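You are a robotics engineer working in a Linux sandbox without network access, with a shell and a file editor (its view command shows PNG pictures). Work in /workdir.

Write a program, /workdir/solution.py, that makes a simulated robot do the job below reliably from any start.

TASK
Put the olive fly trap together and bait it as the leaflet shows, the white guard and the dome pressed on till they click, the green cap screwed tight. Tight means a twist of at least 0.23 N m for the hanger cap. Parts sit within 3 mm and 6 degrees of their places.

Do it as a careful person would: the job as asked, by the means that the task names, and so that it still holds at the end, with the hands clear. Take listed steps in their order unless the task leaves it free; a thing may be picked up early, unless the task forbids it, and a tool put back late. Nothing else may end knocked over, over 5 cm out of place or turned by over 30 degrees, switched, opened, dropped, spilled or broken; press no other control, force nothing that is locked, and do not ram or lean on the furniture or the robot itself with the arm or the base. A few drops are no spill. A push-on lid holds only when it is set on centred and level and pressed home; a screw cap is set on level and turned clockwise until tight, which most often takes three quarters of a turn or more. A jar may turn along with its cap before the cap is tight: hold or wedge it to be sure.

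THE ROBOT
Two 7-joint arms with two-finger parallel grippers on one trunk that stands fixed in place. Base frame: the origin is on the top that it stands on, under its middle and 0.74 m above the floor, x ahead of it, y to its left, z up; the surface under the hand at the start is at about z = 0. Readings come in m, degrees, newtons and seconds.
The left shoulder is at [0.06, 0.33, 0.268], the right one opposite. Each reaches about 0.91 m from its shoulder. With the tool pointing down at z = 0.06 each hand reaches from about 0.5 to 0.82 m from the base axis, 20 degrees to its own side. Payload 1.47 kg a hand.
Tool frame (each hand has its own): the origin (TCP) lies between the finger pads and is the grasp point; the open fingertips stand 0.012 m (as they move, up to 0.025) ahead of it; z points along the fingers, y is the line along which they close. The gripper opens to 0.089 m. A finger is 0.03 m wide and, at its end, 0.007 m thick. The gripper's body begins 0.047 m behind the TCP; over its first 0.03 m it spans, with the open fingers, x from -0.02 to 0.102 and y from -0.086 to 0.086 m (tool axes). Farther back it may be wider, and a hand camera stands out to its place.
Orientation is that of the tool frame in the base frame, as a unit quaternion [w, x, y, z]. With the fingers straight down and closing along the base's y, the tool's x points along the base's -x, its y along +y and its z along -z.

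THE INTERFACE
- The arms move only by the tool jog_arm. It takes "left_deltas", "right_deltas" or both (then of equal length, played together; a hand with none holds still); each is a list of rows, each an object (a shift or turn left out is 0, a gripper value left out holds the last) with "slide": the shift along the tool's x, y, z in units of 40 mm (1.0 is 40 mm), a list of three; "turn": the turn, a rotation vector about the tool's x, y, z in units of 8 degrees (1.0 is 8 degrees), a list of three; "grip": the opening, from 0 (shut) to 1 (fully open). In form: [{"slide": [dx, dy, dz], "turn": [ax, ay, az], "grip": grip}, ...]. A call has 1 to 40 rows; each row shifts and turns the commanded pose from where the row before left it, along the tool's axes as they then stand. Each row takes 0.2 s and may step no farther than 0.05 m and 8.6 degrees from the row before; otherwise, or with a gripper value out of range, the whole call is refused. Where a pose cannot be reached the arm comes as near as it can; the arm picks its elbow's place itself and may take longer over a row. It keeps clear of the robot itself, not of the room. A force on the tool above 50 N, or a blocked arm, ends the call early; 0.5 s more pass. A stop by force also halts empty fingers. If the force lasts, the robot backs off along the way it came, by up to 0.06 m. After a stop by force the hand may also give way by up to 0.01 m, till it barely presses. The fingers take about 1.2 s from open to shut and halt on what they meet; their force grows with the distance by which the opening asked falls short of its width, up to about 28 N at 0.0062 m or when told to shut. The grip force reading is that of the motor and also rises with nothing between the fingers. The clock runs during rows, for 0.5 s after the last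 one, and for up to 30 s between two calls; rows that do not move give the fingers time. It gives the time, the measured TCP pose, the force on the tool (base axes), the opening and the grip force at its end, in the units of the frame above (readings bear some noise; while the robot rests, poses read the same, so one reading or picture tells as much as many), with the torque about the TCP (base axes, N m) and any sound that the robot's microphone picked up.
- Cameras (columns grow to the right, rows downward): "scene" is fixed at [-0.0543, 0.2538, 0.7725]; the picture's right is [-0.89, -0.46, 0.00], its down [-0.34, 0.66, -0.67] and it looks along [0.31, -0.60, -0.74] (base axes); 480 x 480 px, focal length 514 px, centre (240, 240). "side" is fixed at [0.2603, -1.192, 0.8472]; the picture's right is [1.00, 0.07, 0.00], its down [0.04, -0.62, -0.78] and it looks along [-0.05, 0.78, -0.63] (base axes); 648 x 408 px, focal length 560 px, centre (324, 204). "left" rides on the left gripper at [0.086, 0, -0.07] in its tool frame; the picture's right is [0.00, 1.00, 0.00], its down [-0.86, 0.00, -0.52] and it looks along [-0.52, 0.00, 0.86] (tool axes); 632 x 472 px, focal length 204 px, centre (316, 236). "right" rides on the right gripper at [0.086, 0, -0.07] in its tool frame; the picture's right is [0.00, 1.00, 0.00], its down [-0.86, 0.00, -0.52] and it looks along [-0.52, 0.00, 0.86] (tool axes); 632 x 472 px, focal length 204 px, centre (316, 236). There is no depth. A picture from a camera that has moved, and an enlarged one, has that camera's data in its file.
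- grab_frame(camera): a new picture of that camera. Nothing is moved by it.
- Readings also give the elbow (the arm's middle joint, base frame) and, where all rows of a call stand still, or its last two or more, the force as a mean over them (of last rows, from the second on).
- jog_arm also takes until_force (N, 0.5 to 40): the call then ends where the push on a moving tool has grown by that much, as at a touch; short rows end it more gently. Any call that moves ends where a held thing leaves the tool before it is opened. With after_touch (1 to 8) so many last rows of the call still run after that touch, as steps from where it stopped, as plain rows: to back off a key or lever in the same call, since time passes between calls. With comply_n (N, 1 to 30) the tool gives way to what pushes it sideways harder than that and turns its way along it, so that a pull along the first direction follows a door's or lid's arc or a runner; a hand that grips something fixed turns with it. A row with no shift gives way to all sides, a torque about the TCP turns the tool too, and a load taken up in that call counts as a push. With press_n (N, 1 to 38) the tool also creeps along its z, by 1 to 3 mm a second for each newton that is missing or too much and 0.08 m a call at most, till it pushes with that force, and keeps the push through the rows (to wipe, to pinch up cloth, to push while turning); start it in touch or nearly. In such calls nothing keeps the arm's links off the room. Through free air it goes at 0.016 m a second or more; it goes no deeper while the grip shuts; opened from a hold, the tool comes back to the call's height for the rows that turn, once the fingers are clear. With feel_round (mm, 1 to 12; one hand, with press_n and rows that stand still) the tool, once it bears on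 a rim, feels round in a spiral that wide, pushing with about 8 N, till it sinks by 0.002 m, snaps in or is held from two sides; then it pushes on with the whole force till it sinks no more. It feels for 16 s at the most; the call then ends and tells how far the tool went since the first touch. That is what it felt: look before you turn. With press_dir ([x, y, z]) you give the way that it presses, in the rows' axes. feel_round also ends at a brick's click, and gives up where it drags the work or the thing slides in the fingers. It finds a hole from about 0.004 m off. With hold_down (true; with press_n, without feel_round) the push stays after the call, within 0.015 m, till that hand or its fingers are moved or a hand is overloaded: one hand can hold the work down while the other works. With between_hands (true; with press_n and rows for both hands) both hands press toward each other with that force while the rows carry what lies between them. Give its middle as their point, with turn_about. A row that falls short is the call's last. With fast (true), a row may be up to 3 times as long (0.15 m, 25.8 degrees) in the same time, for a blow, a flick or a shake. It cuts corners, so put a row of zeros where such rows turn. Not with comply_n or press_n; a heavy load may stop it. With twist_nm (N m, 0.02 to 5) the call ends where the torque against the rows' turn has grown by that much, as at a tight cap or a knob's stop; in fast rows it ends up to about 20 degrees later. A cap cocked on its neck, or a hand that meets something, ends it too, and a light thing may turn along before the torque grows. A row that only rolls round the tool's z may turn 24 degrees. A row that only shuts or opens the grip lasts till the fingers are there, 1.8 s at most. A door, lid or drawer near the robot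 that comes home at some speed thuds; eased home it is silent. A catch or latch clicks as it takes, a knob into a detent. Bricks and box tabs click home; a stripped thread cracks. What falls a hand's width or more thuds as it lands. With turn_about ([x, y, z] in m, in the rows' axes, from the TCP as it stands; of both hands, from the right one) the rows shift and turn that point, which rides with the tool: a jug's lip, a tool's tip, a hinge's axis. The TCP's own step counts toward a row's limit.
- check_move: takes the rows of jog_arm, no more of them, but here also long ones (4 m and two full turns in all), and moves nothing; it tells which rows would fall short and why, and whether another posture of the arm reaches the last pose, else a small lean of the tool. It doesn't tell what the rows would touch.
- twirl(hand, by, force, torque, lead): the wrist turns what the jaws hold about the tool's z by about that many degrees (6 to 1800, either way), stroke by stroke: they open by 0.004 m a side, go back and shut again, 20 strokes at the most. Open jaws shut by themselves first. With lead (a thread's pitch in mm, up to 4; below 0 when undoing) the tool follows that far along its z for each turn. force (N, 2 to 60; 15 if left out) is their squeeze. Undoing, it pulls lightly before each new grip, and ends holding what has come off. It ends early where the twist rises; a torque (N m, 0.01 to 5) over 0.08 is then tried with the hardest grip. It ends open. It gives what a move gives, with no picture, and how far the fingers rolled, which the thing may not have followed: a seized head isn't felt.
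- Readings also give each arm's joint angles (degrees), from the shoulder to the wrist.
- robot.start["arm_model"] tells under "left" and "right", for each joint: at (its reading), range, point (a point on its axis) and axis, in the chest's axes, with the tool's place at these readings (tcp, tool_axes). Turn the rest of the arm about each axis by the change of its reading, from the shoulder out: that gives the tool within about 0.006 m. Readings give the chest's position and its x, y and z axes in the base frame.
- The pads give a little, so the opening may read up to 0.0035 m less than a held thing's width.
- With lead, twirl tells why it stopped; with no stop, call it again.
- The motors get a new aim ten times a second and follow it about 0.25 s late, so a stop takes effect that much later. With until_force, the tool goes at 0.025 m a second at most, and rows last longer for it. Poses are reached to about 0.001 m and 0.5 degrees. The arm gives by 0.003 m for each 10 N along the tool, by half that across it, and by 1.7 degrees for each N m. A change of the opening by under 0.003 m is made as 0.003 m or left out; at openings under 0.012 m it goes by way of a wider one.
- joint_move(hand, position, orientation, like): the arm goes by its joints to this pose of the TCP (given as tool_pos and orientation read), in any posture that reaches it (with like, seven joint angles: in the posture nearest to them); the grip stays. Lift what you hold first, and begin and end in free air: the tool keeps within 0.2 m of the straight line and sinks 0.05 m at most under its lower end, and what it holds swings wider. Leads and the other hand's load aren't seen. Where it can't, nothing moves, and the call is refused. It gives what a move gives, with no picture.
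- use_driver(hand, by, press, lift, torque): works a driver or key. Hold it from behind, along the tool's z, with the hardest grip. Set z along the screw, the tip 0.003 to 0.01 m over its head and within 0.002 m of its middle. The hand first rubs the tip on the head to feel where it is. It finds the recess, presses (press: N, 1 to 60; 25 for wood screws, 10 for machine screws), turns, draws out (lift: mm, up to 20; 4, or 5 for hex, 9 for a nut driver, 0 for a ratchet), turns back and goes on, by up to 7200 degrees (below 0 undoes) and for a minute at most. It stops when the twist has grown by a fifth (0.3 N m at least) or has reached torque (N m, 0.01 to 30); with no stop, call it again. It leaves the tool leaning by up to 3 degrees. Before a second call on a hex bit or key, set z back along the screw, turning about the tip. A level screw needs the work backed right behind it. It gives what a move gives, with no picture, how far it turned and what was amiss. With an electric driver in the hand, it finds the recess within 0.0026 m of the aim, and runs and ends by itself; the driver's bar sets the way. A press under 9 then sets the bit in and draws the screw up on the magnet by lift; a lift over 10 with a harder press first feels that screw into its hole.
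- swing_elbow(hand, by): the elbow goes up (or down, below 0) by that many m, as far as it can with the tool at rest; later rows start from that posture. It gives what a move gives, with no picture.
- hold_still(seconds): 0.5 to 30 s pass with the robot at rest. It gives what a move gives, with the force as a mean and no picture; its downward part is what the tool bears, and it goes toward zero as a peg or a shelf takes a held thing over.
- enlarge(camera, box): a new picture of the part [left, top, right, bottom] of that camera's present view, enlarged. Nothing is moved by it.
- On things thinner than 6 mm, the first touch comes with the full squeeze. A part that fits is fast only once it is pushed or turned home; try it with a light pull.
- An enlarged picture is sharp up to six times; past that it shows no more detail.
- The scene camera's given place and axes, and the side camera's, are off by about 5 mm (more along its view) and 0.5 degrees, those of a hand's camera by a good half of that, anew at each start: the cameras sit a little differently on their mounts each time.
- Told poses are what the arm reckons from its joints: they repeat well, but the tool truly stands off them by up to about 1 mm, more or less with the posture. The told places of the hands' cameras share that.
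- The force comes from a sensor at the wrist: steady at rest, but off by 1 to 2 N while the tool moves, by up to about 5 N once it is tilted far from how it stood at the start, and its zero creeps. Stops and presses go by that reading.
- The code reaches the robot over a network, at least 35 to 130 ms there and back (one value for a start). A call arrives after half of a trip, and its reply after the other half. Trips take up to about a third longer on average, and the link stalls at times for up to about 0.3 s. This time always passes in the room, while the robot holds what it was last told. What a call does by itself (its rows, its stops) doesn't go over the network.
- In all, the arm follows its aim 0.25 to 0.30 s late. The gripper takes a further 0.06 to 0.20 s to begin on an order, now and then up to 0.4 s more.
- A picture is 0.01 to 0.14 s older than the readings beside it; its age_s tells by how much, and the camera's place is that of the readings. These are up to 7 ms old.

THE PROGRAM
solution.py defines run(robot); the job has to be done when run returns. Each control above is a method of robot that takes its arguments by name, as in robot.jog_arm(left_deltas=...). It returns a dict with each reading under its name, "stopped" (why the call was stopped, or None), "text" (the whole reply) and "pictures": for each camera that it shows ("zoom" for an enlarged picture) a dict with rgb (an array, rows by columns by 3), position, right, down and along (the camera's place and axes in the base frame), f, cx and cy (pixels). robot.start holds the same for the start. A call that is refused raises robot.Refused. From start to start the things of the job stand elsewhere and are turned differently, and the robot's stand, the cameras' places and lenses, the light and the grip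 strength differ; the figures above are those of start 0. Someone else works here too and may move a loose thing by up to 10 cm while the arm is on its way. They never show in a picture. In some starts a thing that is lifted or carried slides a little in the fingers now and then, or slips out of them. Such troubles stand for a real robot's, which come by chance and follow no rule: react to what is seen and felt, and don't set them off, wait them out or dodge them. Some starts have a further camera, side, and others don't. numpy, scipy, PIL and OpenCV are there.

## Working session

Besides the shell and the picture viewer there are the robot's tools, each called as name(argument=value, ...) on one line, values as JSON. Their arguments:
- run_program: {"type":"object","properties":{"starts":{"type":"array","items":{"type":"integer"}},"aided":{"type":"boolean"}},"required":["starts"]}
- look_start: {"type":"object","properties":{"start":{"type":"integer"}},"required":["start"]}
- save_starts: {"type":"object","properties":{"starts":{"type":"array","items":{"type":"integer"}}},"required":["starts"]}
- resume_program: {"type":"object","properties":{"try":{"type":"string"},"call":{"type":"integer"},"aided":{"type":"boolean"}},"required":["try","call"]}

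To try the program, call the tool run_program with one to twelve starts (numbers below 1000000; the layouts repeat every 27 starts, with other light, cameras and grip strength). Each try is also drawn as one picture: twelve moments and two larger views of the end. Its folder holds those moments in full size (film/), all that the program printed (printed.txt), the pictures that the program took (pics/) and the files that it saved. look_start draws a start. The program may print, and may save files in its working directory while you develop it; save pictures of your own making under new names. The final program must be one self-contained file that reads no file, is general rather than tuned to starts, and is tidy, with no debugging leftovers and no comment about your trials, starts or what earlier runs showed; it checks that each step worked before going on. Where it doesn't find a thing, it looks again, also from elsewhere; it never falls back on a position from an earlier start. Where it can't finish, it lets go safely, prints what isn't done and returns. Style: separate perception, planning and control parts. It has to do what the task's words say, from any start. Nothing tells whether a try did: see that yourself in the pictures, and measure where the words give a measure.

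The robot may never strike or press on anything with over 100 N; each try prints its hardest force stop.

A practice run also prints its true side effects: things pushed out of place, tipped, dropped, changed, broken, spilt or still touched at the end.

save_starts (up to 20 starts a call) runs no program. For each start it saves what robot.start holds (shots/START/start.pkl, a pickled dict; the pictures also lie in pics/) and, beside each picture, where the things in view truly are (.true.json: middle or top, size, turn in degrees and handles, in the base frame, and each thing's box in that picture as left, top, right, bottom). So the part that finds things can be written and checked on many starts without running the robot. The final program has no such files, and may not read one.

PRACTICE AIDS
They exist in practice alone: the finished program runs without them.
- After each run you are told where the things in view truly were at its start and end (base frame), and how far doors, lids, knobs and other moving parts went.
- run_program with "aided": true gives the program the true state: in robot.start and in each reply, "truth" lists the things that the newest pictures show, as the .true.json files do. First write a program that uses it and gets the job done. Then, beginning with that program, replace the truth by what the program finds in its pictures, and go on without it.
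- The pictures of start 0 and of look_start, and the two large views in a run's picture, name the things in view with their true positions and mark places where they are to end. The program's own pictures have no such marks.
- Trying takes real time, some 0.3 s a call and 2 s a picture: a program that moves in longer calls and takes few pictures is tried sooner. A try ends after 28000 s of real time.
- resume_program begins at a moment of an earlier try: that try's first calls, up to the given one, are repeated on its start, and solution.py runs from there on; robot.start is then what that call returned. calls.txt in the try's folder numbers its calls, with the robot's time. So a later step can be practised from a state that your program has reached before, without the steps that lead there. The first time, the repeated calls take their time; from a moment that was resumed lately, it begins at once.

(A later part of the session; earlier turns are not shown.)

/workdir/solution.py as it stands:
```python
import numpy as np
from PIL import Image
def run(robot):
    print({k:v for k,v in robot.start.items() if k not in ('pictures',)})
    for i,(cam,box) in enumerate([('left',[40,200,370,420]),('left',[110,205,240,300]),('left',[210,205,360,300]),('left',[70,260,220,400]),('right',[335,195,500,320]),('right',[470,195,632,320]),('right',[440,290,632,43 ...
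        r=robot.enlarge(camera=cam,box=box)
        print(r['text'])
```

View /workdir/v/a.png

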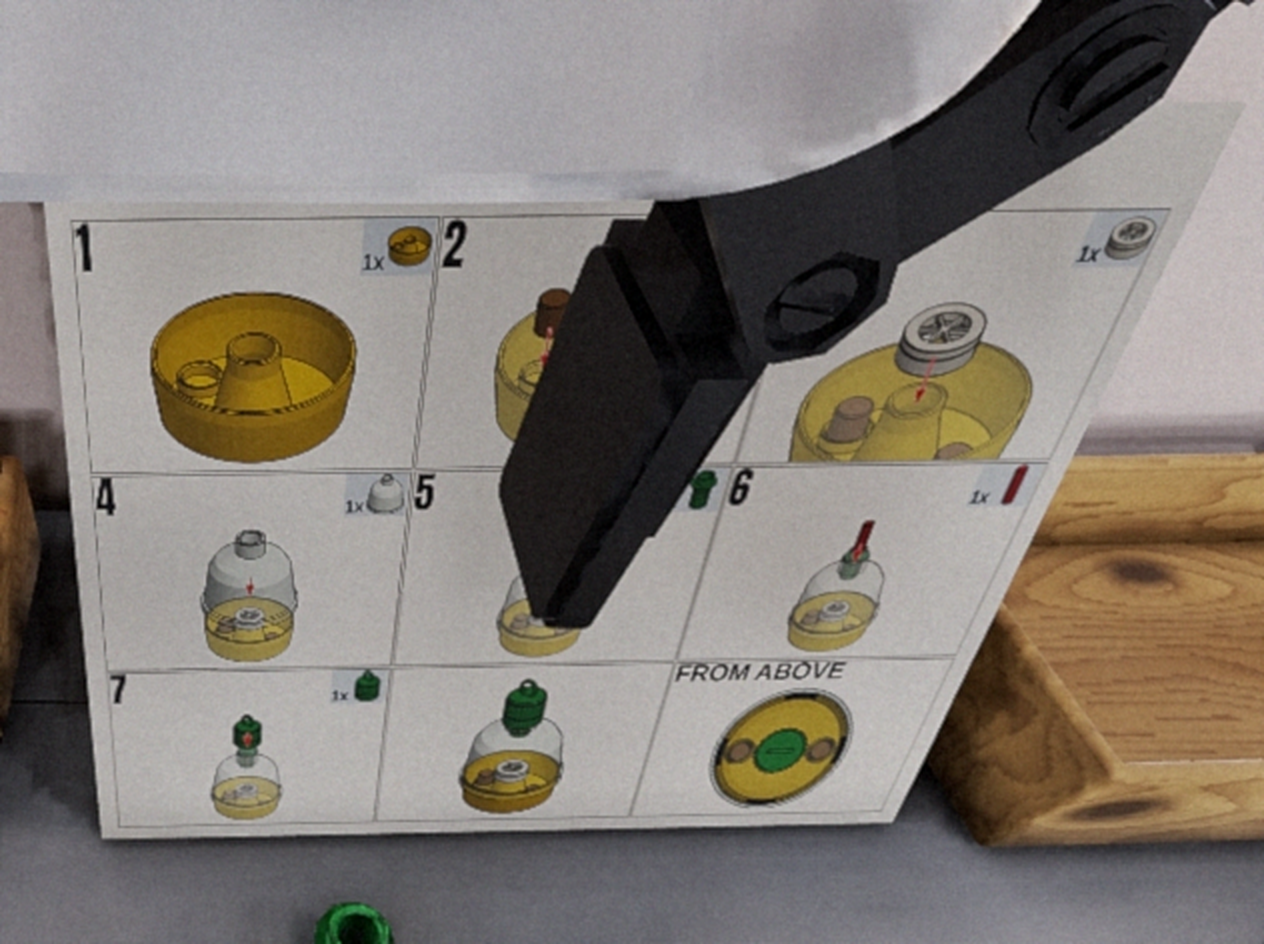

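View /workdir/v/b.png

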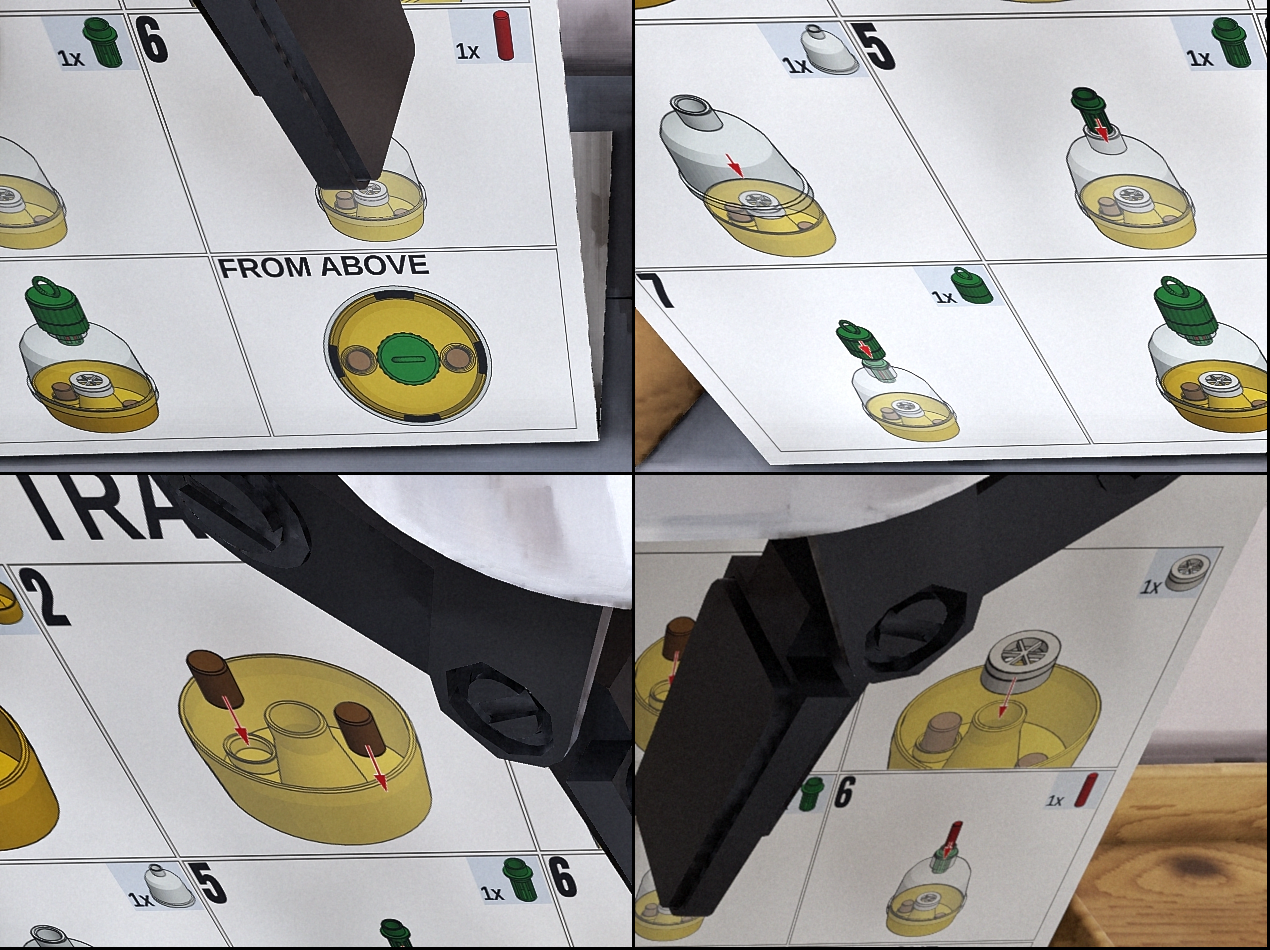

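View /workdir/runs/002_start0/film.png

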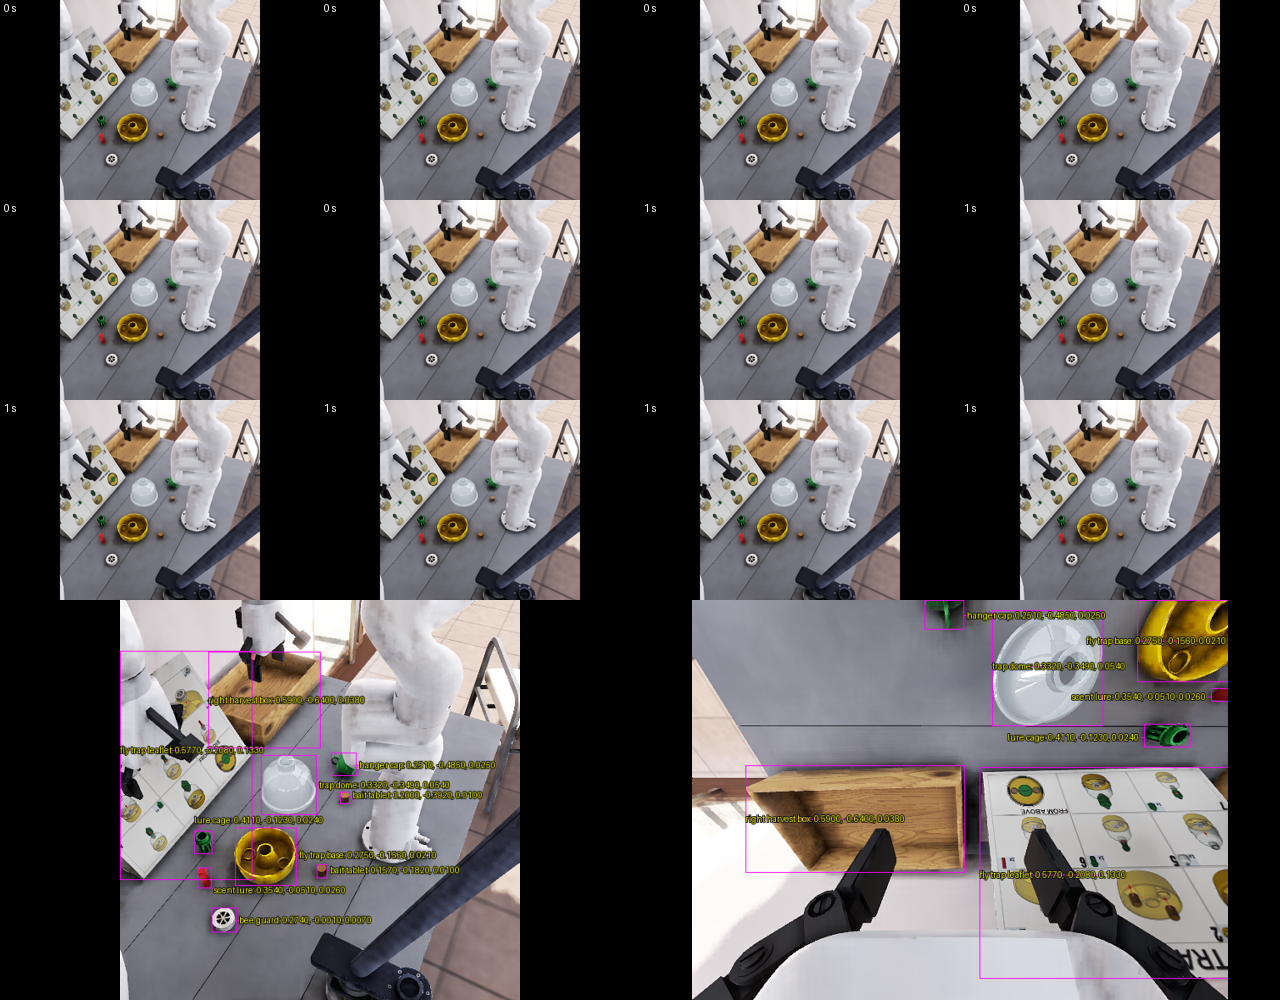

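```bash
cd /workdir; cat > tru.py <<'EOF'
import json,glob,pickle,sys
def truth(s):
    d={}
    for f in glob.glob(f'shots/{s}/pics/*.true.json'):
        for t in json.load(open(f))['things']:
            d[(t['name'],tuple(t['centre']))]=t
    return sorted(d.values(),key=lambda t:t['name'])
if __name__=='__main__':
  for s in range(14):
    st=pickle.load(open(f'shots/{s}/start.pkl','rb'))
    print('---',s,list(st['pictures']),st['left_tool_pos'],st['right_tool_pos'],st['chest position'],st['chest axes'][0])
    for t in truth(s):
        print('   ',t['name'],t['centre'],t['size'],t['yaw'],t['tilt'])
EOF
python3 tru.py
python3 -c "
from PIL import Image
W=Image.new('RGB',(480*4,480*3))
for i in range(12): W.paste(Image.open(f'shots/{i+1}/pics/000_scene.png'),((i%4)*480,(i//4)*480))
W.save('v/a.png')
"
```

```text
--- 0 ['scene', 'right', 'left', 'side'] [0.3873, -0.058, 0.3049] [0.4397, -0.4661, 0.2576] [0.0, -0.0001, 0.2678] [1.0, -0.0004, 0.0]
    bait tablet [0.2, -0.392, 0.01] [0.021, 0.021, 0.02] 172.0 0
    bait tablet [0.157, -0.182, 0.01] [0.021, 0.021, 0.02] -30.0 0
    bee guard [0.274, -0.001, 0.007] [0.042, 0.042, 0.014] -111.0 0
    fly trap base [0.275, -0.156, 0.021] [0.126, 0.126, 0.042] -170.0 0
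    fly trap leaflet [0.577, -0.208, 0.133] [0.42, 0.193, 0.265] -88.0 0
    hanger cap [0.251, -0.485, 0.025] [0.05, 0.05, 0.065] 7.0 90
    lure cage [0.411, -0.123, 0.024] [0.036, 0.036, 0.047] -59.0 0
    right harvest box [0.59, -0.64, 0.038] [0.36, 0.22, 0.075] -88.0 0
    scent lure [0.354, -0.051, 0.026] [0.016, 0.016, 0.052] 86.0 0
    trap dome [0.332, -0.349, 0.054] [0.136, 0.136, 0.108] 179.0 0
--- 1 ['scene', 'right', 'left', 'side'] [0.3641, 0.4814, 0.3426] [0.3899, 0.0352, 0.2918] [0.0001, 0.0001, 0.2679] [1.0, -0.0004, 0.0]
    bait tablet [0.233, 0.265, 0.01] [0.021, 0.021, 0.02] -92.0 0
    bait tablet [0.306, 0.483, 0.01] [0.021, 0.021, 0.02] 102.0 0
    bee guard [0.334, 0.125, 0.007] [0.042, 0.042, 0.014] 169.0 0
    fly trap base [0.356, 0.278, 0.021] [0.126, 0.126, 0.042] -134.0 0
    fly trap leaflet [0.59, 0.181, 0.133] [0.42, 0.193, 0.265] -84.0 0
    hanger cap [0.266, -0.22, 0.025] [0.05, 0.05, 0.065] 12.0 90
    left harvest box [0.59, 0.64, 0.038] [0.36, 0.22, 0.075] -92.0 0
    lure cage [0.359, 0.535, 0.024] [0.036, 0.036, 0.047] 123.0 0
    right harvest box [0.59, -0.24, 0.038] [0.36, 0.22, 0.075] -88.0 0
    scent lure [0.234, 0.152, 0.026] [0.016, 0.016, 0.052] 109.0 0
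    trap dome [0.126, 0.118, 0.054] [0.136, 0.136, 0.108] -176.0 0
--- 2 ['scene', 'right', 'left', 'side'] [0.3734, 0.118, 0.3539] [0.3527, -0.1702, 0.3451] [-0.0001, 0.0, 0.2681] [1.0, 0.0, 0.0]
    bait tablet [0.056, -0.231, 0.01] [0.021, 0.021, 0.02] -179.0 0
    bait tablet [0.441, 0.184, 0.01] [0.021, 0.021, 0.02] -138.0 0
    bee guard [0.344, 0.048, 0.007] [0.042, 0.042, 0.014] 87.0 0
    fly trap base [0.213, -0.051, 0.021] [0.126, 0.126, 0.042] 149.0 0
    fly trap leaflet [0.564, -0.119, 0.133] [0.42, 0.193, 0.265] -90.0 0
    hanger cap [0.234, -0.416, 0.025] [0.05, 0.05, 0.065] -145.0 90
    lure cage [0.292, 0.18, 0.024] [0.036, 0.036, 0.047] -49.0 0
    scent lure [0.385, -0.045, 0.026] [0.016, 0.016, 0.052] 142.0 0
    trap dome [0.278, -0.249, 0.054] [0.136, 0.136, 0.108] -74.0 0
--- 3 ['scene', 'right', 'left', 'side'] [0.462, 0.0264, 0.2613] [0.4619, -0.4649, 0.2528] [-0.0002, -0.0, 0.2682] [1.0, -0.0004, 0.0]
    bait tablet [0.392, -0.047, 0.01] [0.021, 0.021, 0.02] -161.0 0
    bait tablet [0.159, -0.112, 0.01] [0.021, 0.021, 0.02] 118.0 0
    bee guard [0.252, 0.174, 0.007] [0.042, 0.042, 0.014] -153.0 0
    fly trap base [0.284, 0.044, 0.021] [0.126, 0.126, 0.042] -174.0 0
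    fly trap leaflet [0.556, 0.014, 0.133] [0.42, 0.193, 0.265] -90.0 0
    hanger cap [0.084, -0.078, 0.025] [0.05, 0.05, 0.065] -73.0 90
    lure cage [0.156, 0.096, 0.024] [0.036, 0.036, 0.047] -170.0 0
    right harvest box [0.59, -0.44, 0.038] [0.36, 0.22, 0.075] -88.0 0
    scent lure [0.213, -0.052, 0.026] [0.016, 0.016, 0.052] -45.0 0
    trap dome [0.221, -0.323, 0.054] [0.136, 0.136, 0.108] -17.0 0
--- 4 ['scene', 'right', 'left', 'side'] [0.3869, 0.0639, 0.2878] [0.3897, -0.3205, 0.2813] [-0.0001, -0.0, 0.268] [1.0, -0.0004, 0.0]
    bait tablet [0.388, -0.102, 0.01] [0.021, 0.021, 0.02] 7.0 0
    bait tablet [0.205, 0.099, 0.01] [0.021, 0.021, 0.02] -21.0 0
    bee guard [0.319, 0.046, 0.007] [0.042, 0.042, 0.014] 92.0 0
    fly trap base [0.226, -0.081, 0.021] [0.126, 0.126, 0.042] 178.0 0
    fly trap leaflet [0.556, -0.213, 0.133] [0.42, 0.193, 0.265] -83.0 0
    hanger cap [0.367, -0.486, 0.025] [0.05, 0.05, 0.065] -163.0 90
    left harvest box [0.59, 0.24, 0.038] [0.36, 0.22, 0.075] -92.0 0
    lure cage [0.149, -0.272, 0.024] [0.036, 0.036, 0.047] 3.0 0
    scent lure [0.116, -0.001, 0.026] [0.016, 0.016, 0.052] 35.0 0
    trap dome [0.317, -0.281, 0.054] [0.136, 0.136, 0.108] -80.0 0
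--- 5 ['scene', 'right', 'left', 'side'] [0.4022, 0.2298, 0.3204] [0.3838, -0.0764, 0.3186] [0.0, -0.0, 0.2681] [1.0, -0.0004, 0.0]
    bait tablet [0.179, 0.145, 0.01] [0.021, 0.021, 0.02] 30.0 0
    bait tablet [0.419, 0.224, 0.01] [0.021, 0.021, 0.02] -7.0 0
    bee guard [0.381, 0.064, 0.007] [0.042, 0.042, 0.014] 107.0 0
    fly trap base [0.189, 0.013, 0.021] [0.126, 0.126, 0.042] 173.0 0
    fly trap leaflet [0.598, -0.001, 0.133] [0.42, 0.193, 0.265] -94.0 0
    hanger cap [0.258, -0.379, 0.025] [0.05, 0.05, 0.065] -148.0 90
    left harvest box [0.59, 0.44, 0.038] [0.36, 0.22, 0.075] -92.0 0
    lure cage [0.229, 0.317, 0.024] [0.036, 0.036, 0.047] 8.0 0
    scent lure [0.308, 0.187, 0.026] [0.016, 0.016, 0.052] -68.0 0
    trap dome [0.295, -0.208, 0.054] [0.136, 0.136, 0.108] 154.0 0
--- 6 ['scene', 'right', 'left', 'side'] [0.3513, 0.5359, 0.3308] [0.3899, 0.0422, 0.35] [-0.0001, -0.0001, 0.268] [1.0, -0.0004, 0.0]
    bait tablet [0.108, 0.147, 0.01] [0.021, 0.021, 0.02] 102.0 0
    bait tablet [0.272, 0.363, 0.01] [0.021, 0.021, 0.02] -136.0 0
    bee guard [0.208, 0.373, 0.007] [0.042, 0.042, 0.014] 72.0 0
    fly trap base [0.22, 0.171, 0.021] [0.126, 0.126, 0.042] 89.0 0
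    fly trap leaflet [0.545, 0.144, 0.133] [0.42, 0.193, 0.265] -94.0 0
    hanger cap [0.169, -0.184, 0.025] [0.05, 0.05, 0.065] -5.0 90
    left harvest box [0.54, 0.59, 0.038] [0.36, 0.22, 0.075] -92.0 0
    lure cage [0.104, 0.2, 0.024] [0.036, 0.036, 0.047] -43.0 0
    scent lure [0.052, 0.198, 0.026] [0.016, 0.016, 0.052] 141.0 0
    trap dome [0.158, -0.024, 0.054] [0.136, 0.136, 0.108] -10.0 0
--- 7 ['scene', 'right', 'left', 'side'] [0.3838, -0.0761, 0.3123] [0.4153, -0.488, 0.2456] [0.0001, -0.0, 0.2679] [1.0, -0.0004, 0.0]
    bait tablet [0.4, -0.019, 0.01] [0.021, 0.021, 0.02] -114.0 0
    bait tablet [0.334, -0.188, 0.01] [0.021, 0.021, 0.02] -118.0 0
    bee guard [0.369, -0.311, 0.007] [0.042, 0.042, 0.014] -92.0 0
    fly trap base [0.155, -0.14, 0.021] [0.126, 0.126, 0.042] 43.0 0
    fly trap leaflet [0.569, -0.265, 0.133] [0.42, 0.193, 0.265] -82.0 0
    hanger cap [0.377, -0.538, 0.025] [0.05, 0.05, 0.065] -77.0 90
    left harvest box [0.59, 0.19, 0.038] [0.36, 0.22, 0.075] -92.0 0
    lure cage [0.197, 0.031, 0.024] [0.036, 0.036, 0.047] -167.0 0
    right harvest box [0.59, -0.69, 0.038] [0.36, 0.22, 0.075] -88.0 0
    scent lure [0.132, -0.008, 0.026] [0.016, 0.016, 0.052] -114.0 0
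    trap dome [0.207, -0.447, 0.054] [0.136, 0.136, 0.108] -112.0 0
--- 8 ['scene', 'right', 'left', 'side'] [0.4618, -0.0306, 0.3111] [0.3869, -0.5109, 0.3335] [-0.0001, -0.0001, 0.268] [1.0, -0.0004, 0.0]
    bait tablet [0.225, -0.142, 0.01] [0.021, 0.021, 0.02] 160.0 0
    bait tablet [0.208, -0.06, 0.01] [0.021, 0.021, 0.02] 101.0 0
    bee guard [0.114, -0.229, 0.007] [0.042, 0.042, 0.014] -130.0 0
    fly trap base [0.262, -0.257, 0.021] [0.126, 0.126, 0.042] -92.0 0
    fly trap leaflet [0.597, -0.274, 0.133] [0.42, 0.193, 0.265] -90.0 0
    hanger cap [0.428, -0.436, 0.025] [0.05, 0.05, 0.065] 132.0 90
    left harvest box [0.59, 0.19, 0.038] [0.36, 0.22, 0.075] -92.0 0
    lure cage [0.388, -0.165, 0.024] [0.036, 0.036, 0.047] 156.0 0
    right harvest box [0.59, -0.69, 0.038] [0.36, 0.22, 0.075] -88.0 0
    scent lure [0.458, -0.109, 0.026] [0.016, 0.016, 0.052] -51.0 0
    trap dome [0.241, -0.438, 0.054] [0.136, 0.136, 0.108] 86.0 0
--- 9 ['scene', 'right', 'left', 'side'] [0.3888, -0.0471, 0.3202] [0.4407, -0.465, 0.2727] [-0.0002, -0.0001, 0.2679] [1.0, 0.0, 0.0]
    bait tablet [0.129, -0.133, 0.01] [0.021, 0.021, 0.02] -98.0 0
    bait tablet [0.14, -0.22, 0.01] [0.021, 0.021, 0.02] -49.0 0
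    bee guard [0.2, -0.079, 0.007] [0.042, 0.042, 0.014] -66.0 0
    fly trap base [0.302, -0.26, 0.021] [0.126, 0.126, 0.042] 179.0 0
    fly trap leaflet [0.524, -0.256, 0.133] [0.42, 0.193, 0.265] -84.0 0
    hanger cap [0.202, -0.624, 0.025] [0.05, 0.05, 0.065] 16.0 90
    left harvest box [0.54, 0.19, 0.038] [0.36, 0.22, 0.075] -92.0 0
    lure cage [0.283, -0.096, 0.024] [0.036, 0.036, 0.047] -121.0 0
    right harvest box [0.54, -0.69, 0.038] [0.36, 0.22, 0.075] -88.0 0
    scent lure [0.254, -0.169, 0.026] [0.016, 0.016, 0.052] 94.0 0
    trap dome [0.261, -0.426, 0.054] [0.136, 0.136, 0.108] -4.0 0
--- 10 ['scene', 'right', 'left', 'side'] [0.4709, 0.434, 0.3009] [0.3898, 0.0362, 0.3059] [0.0002, 0.0001, 0.2681] [1.0, -0.0004, 0.0]
    bait tablet [0.239, 0.355, 0.01] [0.021, 0.021, 0.02] 111.0 0
    bait tablet [0.24, 0.274, 0.01] [0.021, 0.021, 0.02] 15.0 0
    bee guard [0.322, 0.139, 0.007] [0.042, 0.042, 0.014] 171.0 0
    fly trap base [0.18, 0.084, 0.021] [0.126, 0.126, 0.042] 52.0 0
    fly trap leaflet [0.614, 0.111, 0.133] [0.42, 0.193, 0.265] -89.0 0
    hanger cap [0.21, -0.294, 0.025] [0.05, 0.05, 0.065] 39.0 90
    left harvest box [0.59, 0.54, 0.038] [0.36, 0.22, 0.075] -92.0 0
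    lure cage [0.382, 0.461, 0.024] [0.036, 0.036, 0.047] 66.0 0
    scent lure [0.32, 0.224, 0.026] [0.016, 0.016, 0.052] -105.0 0
    trap dome [0.365, -0.114, 0.054] [0.136, 0.136, 0.108] -23.0 0
--- 11 ['scene', 'right', 'left', 'side'] [0.3857, -0.0668, 0.2953] [0.3613, -0.4785, 0.3413] [-0.0, 0.0001, 0.268] [1.0, 0.0, 0.0]
    bait tablet [0.198, 0.027, 0.01] [0.021, 0.021, 0.02] 140.0 0
    bait tablet [0.03, -0.089, 0.01] [0.021, 0.021, 0.02] -89.0 0
    bee guard [0.052, -0.179, 0.007] [0.042, 0.042, 0.014] -113.0 0
    fly trap base [0.221, -0.221, 0.021] [0.126, 0.126, 0.042] -32.0 0
    fly trap leaflet [0.554, -0.131, 0.133] [0.42, 0.193, 0.265] -93.0 0
    hanger cap [0.018, -0.462, 0.025] [0.05, 0.05, 0.065] -121.0 90
    lure cage [0.067, 0.1, 0.024] [0.036, 0.036, 0.047] -48.0 0
    right harvest box [0.54, -0.59, 0.038] [0.36, 0.22, 0.075] -88.0 0
    scent lure [0.199, -0.095, 0.026] [0.016, 0.016, 0.052] 85.0 0
    trap dome [0.282, -0.414, 0.054] [0.136, 0.136, 0.108] 104.0 0
--- 12 ['scene', 'right', 'left', 'side'] [0.3474, 0.4462, 0.3348] [0.3904, 0.0331, 0.3112] [-0.0001, -0.0001, 0.2679] [1.0, -0.0004, 0.0]
    bait tablet [0.222, 0.355, 0.01] [0.021, 0.021, 0.02] -116.0 0
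    bait tablet [0.415, 0.128, 0.01] [0.021, 0.021, 0.02] -156.0 0
    bee guard [0.162, 0.192, 0.007] [0.042, 0.042, 0.014] 117.0 0
    fly trap base [0.272, 0.183, 0.021] [0.126, 0.126, 0.042] -87.0 0
    fly trap leaflet [0.548, 0.104, 0.133] [0.42, 0.193, 0.265] -88.0 0
    hanger cap [0.18, -0.205, 0.025] [0.05, 0.05, 0.065] 178.0 90
    left harvest box [0.59, 0.54, 0.038] [0.36, 0.22, 0.075] -92.0 0
    lure cage [0.38, 0.277, 0.024] [0.036, 0.036, 0.047] 7.0 0
    scent lure [0.367, 0.35, 0.026] [0.016, 0.016, 0.052] 84.0 0
    trap dome [0.174, -0.043, 0.054] [0.136, 0.136, 0.108] 140.0 0
--- 13 ['scene', 'right', 'left', 'side'] [0.39, -0.0386, 0.3099] [0.3575, -0.552, 0.354] [0.0001, 0.0, 0.2683] [1.0, -0.0004, 0.0]
    bait tablet [0.197, -0.049, 0.01] [0.021, 0.021, 0.02] -108.0 0
    bait tablet [0.323, -0.338, 0.01] [0.021, 0.021, 0.02] 170.0 0
    bee guard [0.279, 0.036, 0.007] [0.042, 0.042, 0.014] 17.0 0
    fly trap base [0.234, -0.216, 0.021] [0.126, 0.126, 0.042] -147.0 0
    fly trap leaflet [0.59, -0.217, 0.133] [0.42, 0.193, 0.265] -96.0 0
    hanger cap [0.293, -0.415, 0.025] [0.05, 0.05, 0.065] -85.0 90
    left harvest box [0.59, 0.24, 0.038] [0.36, 0.22, 0.075] -92.0 0
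    lure cage [0.376, -0.135, 0.024] [0.036, 0.036, 0.047] 165.0 0
    right harvest box [0.59, -0.64, 0.038] [0.36, 0.22, 0.075] -88.0 0
    scent lure [0.29, -0.099, 0.026] [0.016, 0.016, 0.052] -32.0 0
    trap dome [0.164, -0.469, 0.054] [0.136, 0.136, 0.108] -177.0 0
```

View /workdir/v/a.png

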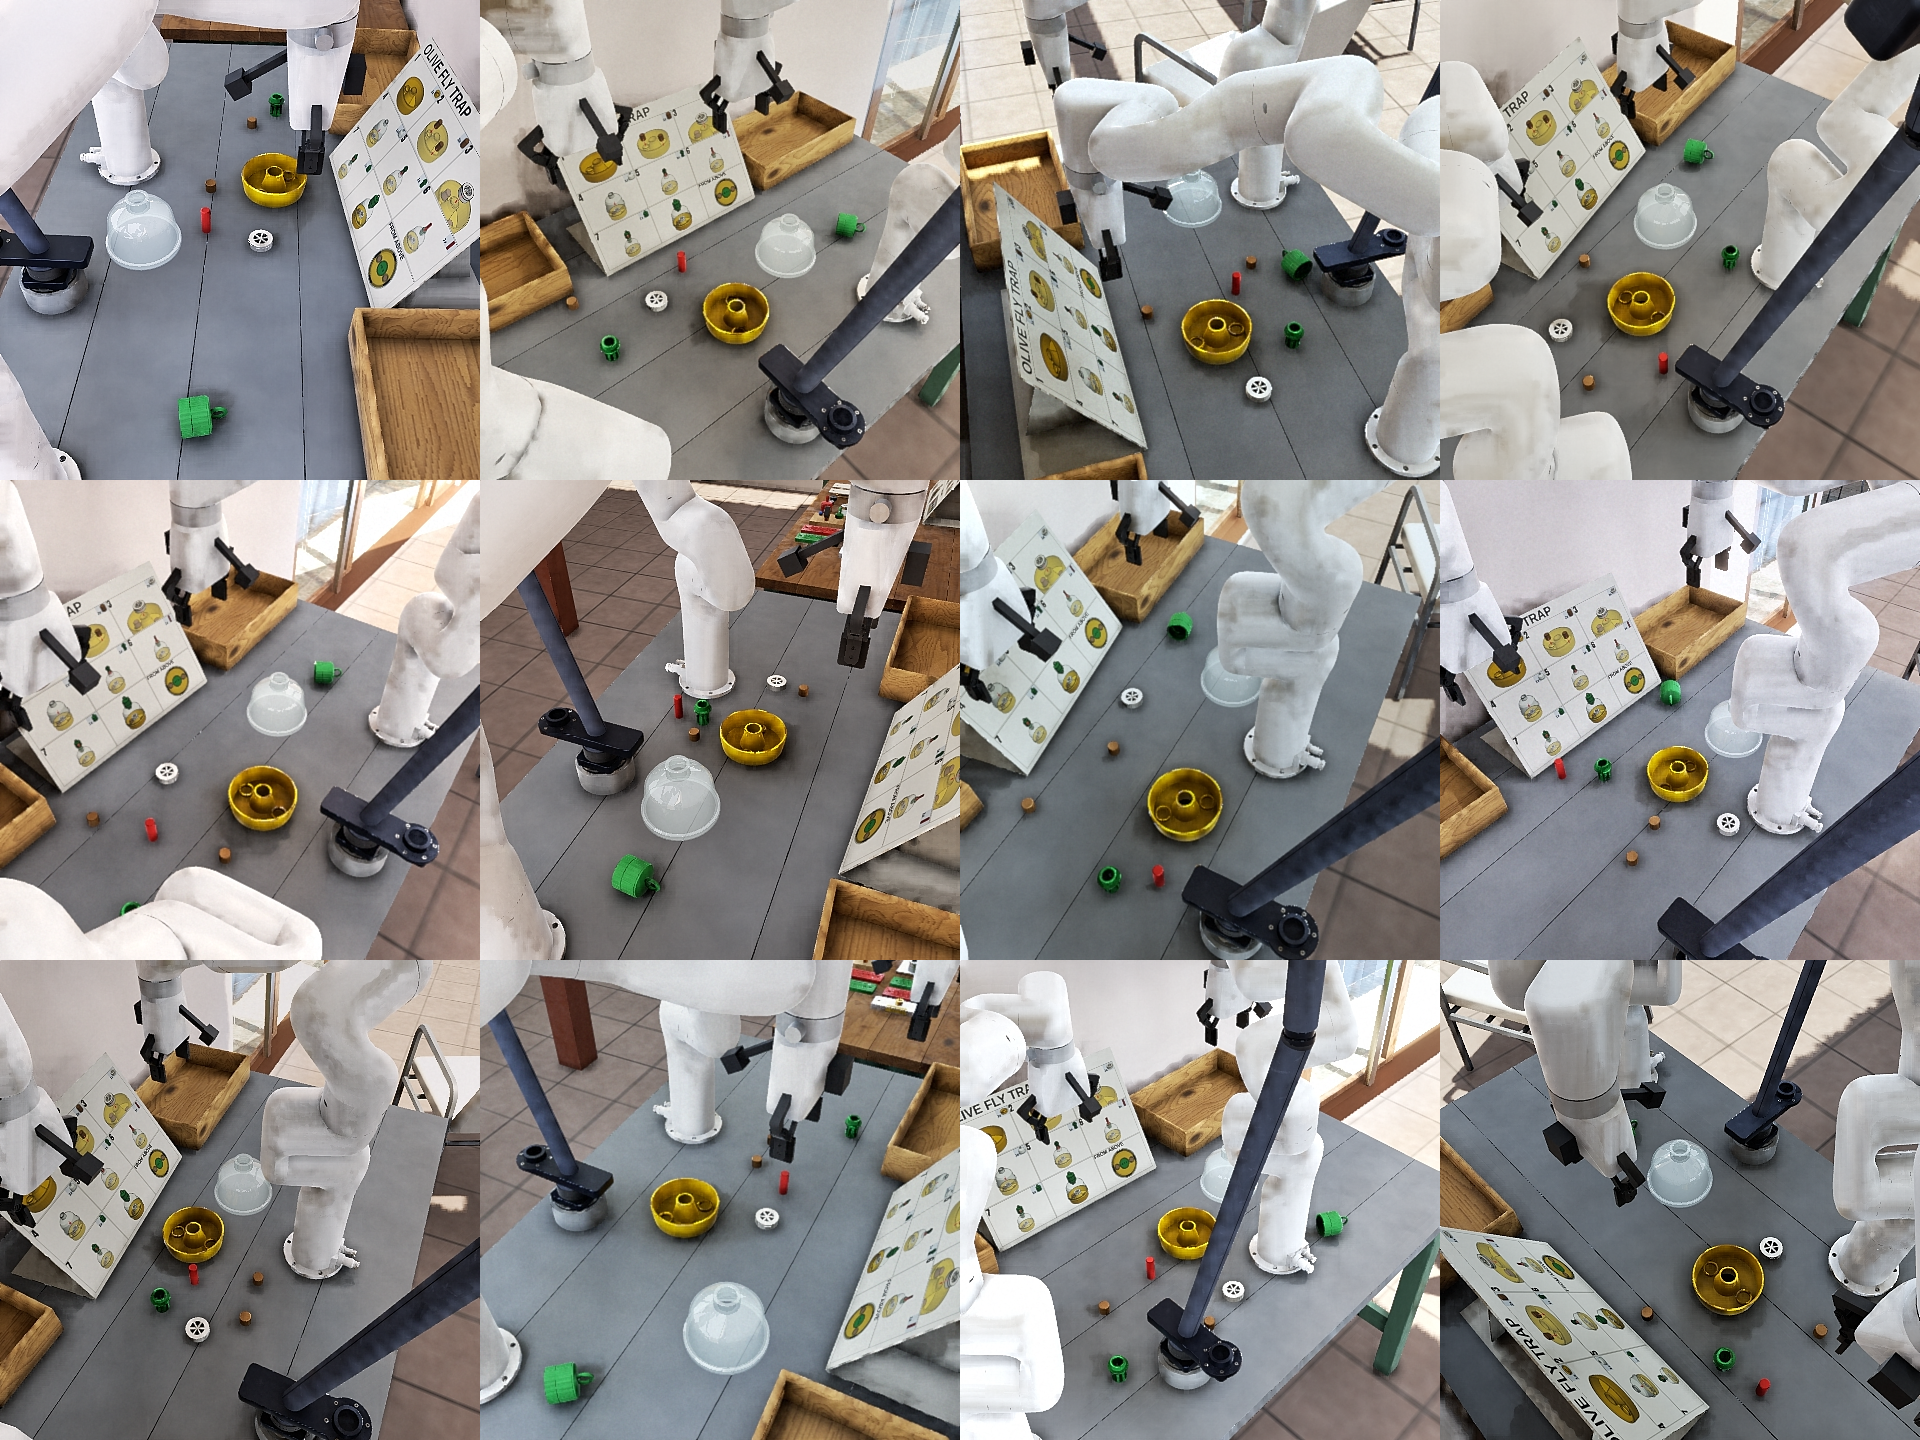

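```bash
cd /workdir; mkdir -p dev; cat > dev/base0.py <<'EOF'
import numpy as np, time, pickle
from scipy.spatial.transform import Rotation as Rot
def q2R(q): return Rot.from_quat([q[1],q[2],q[3],q[0]]).as_matrix()
def R2q(R):
    q=Rot.from_matrix(R).as_quat(); return [float(q[3]),float(q[0]),float(q[1]),float(q[2])]
DOWN=np.diag([-1.,1,-1])
def Rz(a): return Rot.from_euler('z',a,degrees=True).as_matrix()
def Ry(a): return Rot.from_euler('y',a,degrees=True).as_matrix()
def down(yaw,tilt=0): return Rz(yaw)@DOWN@Ry(tilt)
class R_:
    def __init__(s,robot):
        s.r=robot; s.last=robot.start
    def pose(s,h): return np.array(s.last[h+'_tool_pos']),q2R(s.last[h+'_orientation'])
    def rows(s,h,p,R,step=0.04,grip=None):
        p0,R0=s.pose(h); p=np.array(p,float)
        rv=Rot.from_matrix(R0.T@R).as_rotvec()
        n=int(max(1,np.ceil(np.linalg.norm(p-p0)/step),np.ceil(np.degrees(np.linalg.norm(rv))/8)))
        rows=[]
        for i in range(n):
            Ri=R0@Rot.from_rotvec(rv*i/n).as_matrix()
            row={'slide':list(map(float,Ri.T@(p-p0)/n/0.04)),'turn':list(map(float,np.degrees(rv)/n/8))}
            if grip is not None: row['grip']=grip
            rows.append(row)
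        return rows
    def go(s,h,p,R,step=0.04,grip=None,**kw):
        t=time.time()
        s.last=s.r.jog_arm(**{h+'_deltas':s.rows(h,p,R,step,grip)},**kw)
        print('go',h,np.round(p,4),'->',s.last[h+'_tool_pos'],s.last['stopped'],s.last[h+'_force'],s.last[h+'_width'],list(s.last.get('pictures',{})),round(time.time()-t,2))
        return s.last
    def grip(s,h,g):
        s.last=s.r.jog_arm(**{h+'_deltas':[{'grip':g}]}); print('grip',h,g,s.last[h+'_width'],s.last[h+'_grasp_force'],s.last[h+'_force']); return s.last
    def jm(s,h,p,R,like=None):
        kw={} if like is None else {'like':like}
        s.last=s.r.joint_move(hand=h,position=list(map(float,p)),orientation=R2q(R),**kw)
        print('jm',h,np.round(p,4),s.last[h+'_tool_pos'],s.last[h+'_joint angles']); return s.last
    def zoom(s,h,X,rad):
        p,R=s.pose(h); c=p+R@np.array([0.086,0,-0.07])
        al=R@np.array([-0.5166,0,0.8562]); dn=R@np.array([-0.8562,0,-0.5166]); rt=R[:,1]
        d=np.array(X)-c; z=d@al; f=s.r.start['pictures'][h]['f']
        u=316+f*(d@rt)/z; v=236+f*(d@dn)/z; hh=f*rad/z
        box=[max(0,u-hh*632/472),max(0,v-hh),min(632,u+hh*632/472),min(472,v+hh)]
        r=s.r.enlarge(camera=h,box=[int(b) for b in box]); print('zoom',np.round(box),r['text']); return r
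def lookpose(X,yaw,dist,elev):
    # camera centre looks at X from elevation elev
    R=down(yaw,31.1-(90-elev))
    al=R@np.array([-0.5166,0,0.8562])
    return np.array(X)-al*dist-R@np.array([0.086,0,-0.07]),R
EOF
cat > dev/e1.py <<'EOF'
def run(robot):
    r=R_(robot)
    T={}
    for t in robot.start['truth']: T.setdefault(t['name'],t)
    r.go('left',[0.33,-0.1,0.25],down(0))
    print(r.last['text']); print(r.last.keys())
    for name,h,rad in [('fly trap base','left',0.075),('bee guard','left',0.03),('scent lure','left',0.04),('lure cage','left',0.04)]:
        c=np.array(T[name]['centre'])
        r.go(h,[c[0],c[1],0.16],down(0))
        r.go(h,[c[0]+0.086,c[1],0.13] if c[0]<0.3 else [c[0]-0.02,c[1],0.13],down(0))
        r.zoom(h,c,rad)
        r.go(h,[c[0]-0.06,c[1],0.10],down(0))
        r.zoom(h,c,rad)
    r.go('left',[0.33,0.2,0.25],down(0))
    for name,h,rad,z in [('trap dome','right',0.09,0.17),('hanger cap','right',0.045,0.13)]:
        c=np.array(T[name]['centre'])
        r.go(h,[c[0]+0.086,c[1],0.25],down(0))
        r.go(h,[c[0]+0.086,c[1],z],down(0))
        r.zoom(h,c,rad)
        r.go(h,[c[0]-0.0,c[1],z],down(0))
        r.zoom(h,c,rad)
    r.go('right',[0.3,-0.45,0.25],down(0))
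EOF
cat dev/base0.py dev/e1.py > solution.py
```

```text
(no output)
```

run_program(starts=[0], aided=true)

```text
start 0: the program ran to its end; ended at 32 s after 33 calls; force stops 0; side effects: none; picture: runs/003_start0/film.png
truly, at the start (base frame, m): fly trap base middle [0.275, -0.156, 0.021], turned -170.0 degrees; bait tablet middle [0.2, -0.392, 0.01], turned 172.0 degrees; bait tablet middle [0.157, -0.182, 0.01], turned -30.0 degrees; lure cage middle [0.411, -0.123, 0.024], turned -59.0 degrees; scent lure middle [0.354, -0.051, 0.026], turned 86.0 degrees; bee guard middle [0.274, -0.001, 0.007], turned -111.0 degrees; trap dome middle [0.332, -0.349, 0.054], turned 179.0 degrees; hanger cap middle [0.251, -0.485, 0.025], turned 7.0 degrees; fly trap leaflet middle [0.577, -0.208, 0.133], turned -88.0 degrees; right harvest box middle [0.59, -0.64, 0.038], turned -88.0 degrees
truly, at the end (base frame, m): fly trap base middle [0.275, -0.156, 0.021], turned -170.0 degrees; bait tablet middle [0.2, -0.392, 0.01], turned 172.0 degrees; bait tablet middle [0.157, -0.182, 0.01], turned -30.0 degrees; lure cage middle [0.411, -0.123, 0.024], turned -59.0 degrees; scent lure middle [0.354, -0.051, 0.026], turned 86.0 degrees; bee guard middle [0.274, -0.001, 0.007], turned -111.0 degrees; trap dome middle [0.332, -0.349, 0.054], turned 179.0 degrees; hanger cap middle [0.251, -0.485, 0.025], turned 7.0 degrees; left harvest box middle [0.59, 0.24, 0.038], turned -92.0 degrees; fly trap leaflet middle [0.577, -0.208, 0.133], turned -88.0 degrees; right harvest box middle [0.59, -0.64, 0.038], turned -88.0 degrees
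15, -0.1559, 0.0993] None [0.0, -0.1, 0.2] 0.0887 [] 1.04
zoom [215. 209. 417. 360.] 3.13 times; it has an f, cx and cy of its own
go left [ 0.274 -0.001  0.16 ] -> [0.2741, -0.0008, 0.1604] None [0.1, 0.0, 0.1] 0.0887 [] 1.29
go left [ 0.36  -0.001  0.13 ] -> [0.3605, -0.0021, 0.1301] None [0.0, 0.3, 0.1] 0.0887 [] 0.94
zoom [267.  74. 367. 149.] 6.38 times; it has an f, cx and cy of its own
go left [ 0.214 -0.001  0.1  ] -> [0.213, 0.0006, 0.1006] None [-0.1, 0.2, 0.2] 0.0887 [] 1.06
zoom [277. 247. 353. 303.] 8.28 times; it has an f, cx and cy of its own
go left [ 0.354 -0.051  0.16 ] -> [0.3549, -0.0516, 0.1594] None [-0.3, -0.3, 0.0] 0.0887 [] 1.21
go left [ 0.334 -0.051  0.13 ] -> [0.3331, -0.0515, 0.1297] None [0.0, -0.1, 0.1] 0.0887 [] 0.87
zoom [263. 198. 370. 278.] 5.85 times; it has an f, cx and cy of its own
go left [ 0.294 -0.051  0.1  ] -> [0.2945, -0.0514, 0.1] None [0.1, 0.1, 0.1] 0.0887 [] 0.76
zoom [262. 246. 372. 328.] 5.75 times; it has an f, cx and cy of its own
go left [ 0.411 -0.123  0.16 ] -> [0.412, -0.1226, 0.1602] None [0.2, -0.1, 0.2] 0.0887 [] 1.1
go left [ 0.391 -0.123  0.13 ] -> [0.3898, -0.123, 0.1301] None [-0.5, -0.4, 0.2] 0.0887 [] 0.69
zoom [263. 198. 369. 277.] 5.96 times; it has an f, cx and cy of its own
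go left [ 0.351 -0.123  0.1  ] -> [0.3515, -0.1231, 0.0998] None [0.1, 0.1, -0.1] 0.0887 [] 0.78
zoom [261. 245. 371. 327.] 5.80 times; it has an f, cx and cy of its own
go left [0.33 0.2  0.25] -> [0.3302, 0.1999, 0.2504] None [0.4, 0.1, 0.1] 0.0887 [] 1.89
go right [ 0.418 -0.349  0.25 ] -> [0.4187, -0.3496, 0.2499] None [0.0, 0.1, 0.0] 0.0887 [] 1.5
go right [ 0.418 -0.349  0.17 ] -> [0.4179, -0.3483, 0.1704] None [-0.4, 0.1, 0.2] 0.0887 [] 1.41
zoom [161.   0. 469. 228.] 2.05 times; it has an f, cx and cy of its own
go right [ 0.332 -0.349  0.17 ] -> [0.3317, -0.3486, 0.1695] None [0.0, -0.4, -0.8] 0.0887 [] 0.91
zoom [195. 123. 437. 304.] 2.61 times; it has an f, cx and cy of its own
go right [ 0.337 -0.485  0.25 ] -> [0.3375, -0.485, 0.2506] None [0.3, -0.3, 0.0] 0.0887 [] 1.81
go right [ 0.337 -0.485  0.13 ] -> [0.3367, -0.4854, 0.1293] None [-0.2, -0.1, -0.1] 0.0887 [] 1.83
zoom [234.  52. 399. 175.] 3.83 times; it has an f, cx and cy of its own
go right [ 0.251 -0.485  0.13 ] -> [0.2504, -0.4846, 0.1306] None [0.0, -0.1, -0.2] 0.0887 [] 1.12
zoom [252. 171. 379. 265.] 4.97 times; it has an f, cx and cy of its own
go right [ 0.3  -0.45  0.25] -> [0.3015, -0.4501, 0.2496] None [-0.5, -0.3, -0.4] 0.0887 [] 1.23
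```

```bash
cd /workdir; head -c 1800 runs/003_start0/printed.txt; ls runs/003_start0/pics; cat > mont.py <<'EOF'
import sys
from PIL import Image
def mont(files,out,cols=2,w=None):
    ims=[Image.open(f).convert('RGB') if isinstance(f,str) else f for f in files]
    if w: ims=[m.resize((w,int(m.height*w/m.width)),Image.LANCZOS) for m in ims]
    W=max(m.width for m in ims); H=max(m.height for m in ims)
    rows=(len(ims)+cols-1)//cols
    o=Image.new('RGB',(W*cols,H*rows))
    for i,m in enumerate(ims): o.paste(m,((i%cols)*W,(i//cols)*H))
    o.save(out)
if __name__=='__main__':
    mont(sys.argv[4:],sys.argv[1],int(sys.argv[2]),int(sys.argv[3]) or None)
EOF
python3 mont.py v/a.png 2 0 $(ls runs/003_start0/pics/*zoom.png | head -6); python3 mont.py v/b.png 2 0 $(ls runs/003_start0/pics/*zoom.png | tail -6)
```

```text
go left [ 0.33 -0.1   0.25] -> [0.3299, -0.0996, 0.2503] None [0.1, 0.2, 0.2] 0.0887 [] 0.94
time: 1.2
left_tool_pos: [0.3299, -0.0996, 0.2503]
left_orientation: [0.0, 0.0, 1.0, 0.001]
left_force: [0.1, 0.2, 0.2]
left_ft_torque: [-0.03, 0.03, -0.01]
left_width: 0.0887
left_grasp_force: 0.0
left_joint angles: [48.7, 6.5, 9.7, 105.5, -1.3, 68.1, -121.2]
left_elbow: [0.1091, 0.2609, 0.5529]
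right_tool_pos: [0.4398, -0.4659, 0.2576]
right_orientation: [0.0, 0.0, 1.0, 0.0]
right_force: [0.0, 0.1, -0.1]
right_ft_torque: [-0.01, 0.0, 0.0]
right_width: 0.0887
right_grasp_force: 0.0
right_joint angles: [-73.7, -21.4, 47.8, 125.9, 16.7, 69.6, 146.1]
right_elbow: [0.0769, -0.248, 0.5539]
left joints allow a turn about the tool's z of: [50.0, -300.0]
chest position: [0.0, -0.0001, 0.2678]
chest axes: [[1.0, 0.0, 0.0], [0.0, 1.0, 0.0], [0.0, 0.0, 1.0]]
dict_keys(['stopped', 'text', 'time', 'left_tool_pos', 'left_orientation', 'left_force', 'left_ft_torque', 'left_width', 'left_grasp_force', 'left_joint angles', 'left_elbow', 'right_tool_pos', 'right_orientation', 'right_force', 'right_ft_torque', 'right_width', 'right_grasp_force', 'right_joint angles', 'right_elbow', "left joints allow a turn about the tool's z of", 'chest position', 'chest axes', 'truth', 'pictures'])
go left [ 0.275 -0.156  0.16 ] -> [0.2751, -0.1565, 0.1594] None [0.0, 0.1, -0.1] 0.0887 [] 0.93
go left [ 0.361 -0.156  0.13 ] -> [0.3609, -0.156, 0.1312] None [-0.1, 0.0, 0.3] 0.0887 [] 0.95
zoom [184.  15. 449. 212.] 2.38 times; it has an f, cx and cy of its own
go left [ 0.215 -0.156  0.1  ] -> [0.215, -0.1559, 0.0993] None [0.0, -0.1, 0.2] 0.0887 [] 1.04
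zoom [215. 209. 417. 360.] 3.13 times; it has an f, cx and cy of its own
go left [ 0.274 -0.001  0.16 ] -> [0.2741, -0.0008, 0.1604] None [0.1, 0.0, 0.1] 0.0887000_left.json
000_left.png
000_right.json
000_right.png
000_scene.json
000_scene.png
000_side.json
000_side.png
004_zoom.json
004_zoom.png
007_zoom.json
007_zoom.png
010_zoom.json
010_zoom.png
012_zoom.json
012_zoom.png
016_zoom.json
016_zoom.png
018_zoom.json
018_zoom.png
021_zoom.json
021_zoom.png
024_zoom.json
024_zoom.png
029_zoom.json
029_zoom.png
031_zoom.json
031_zoom.png
035_zoom.json
035_zoom.png
037_zoom.json
037_zoom.png
```

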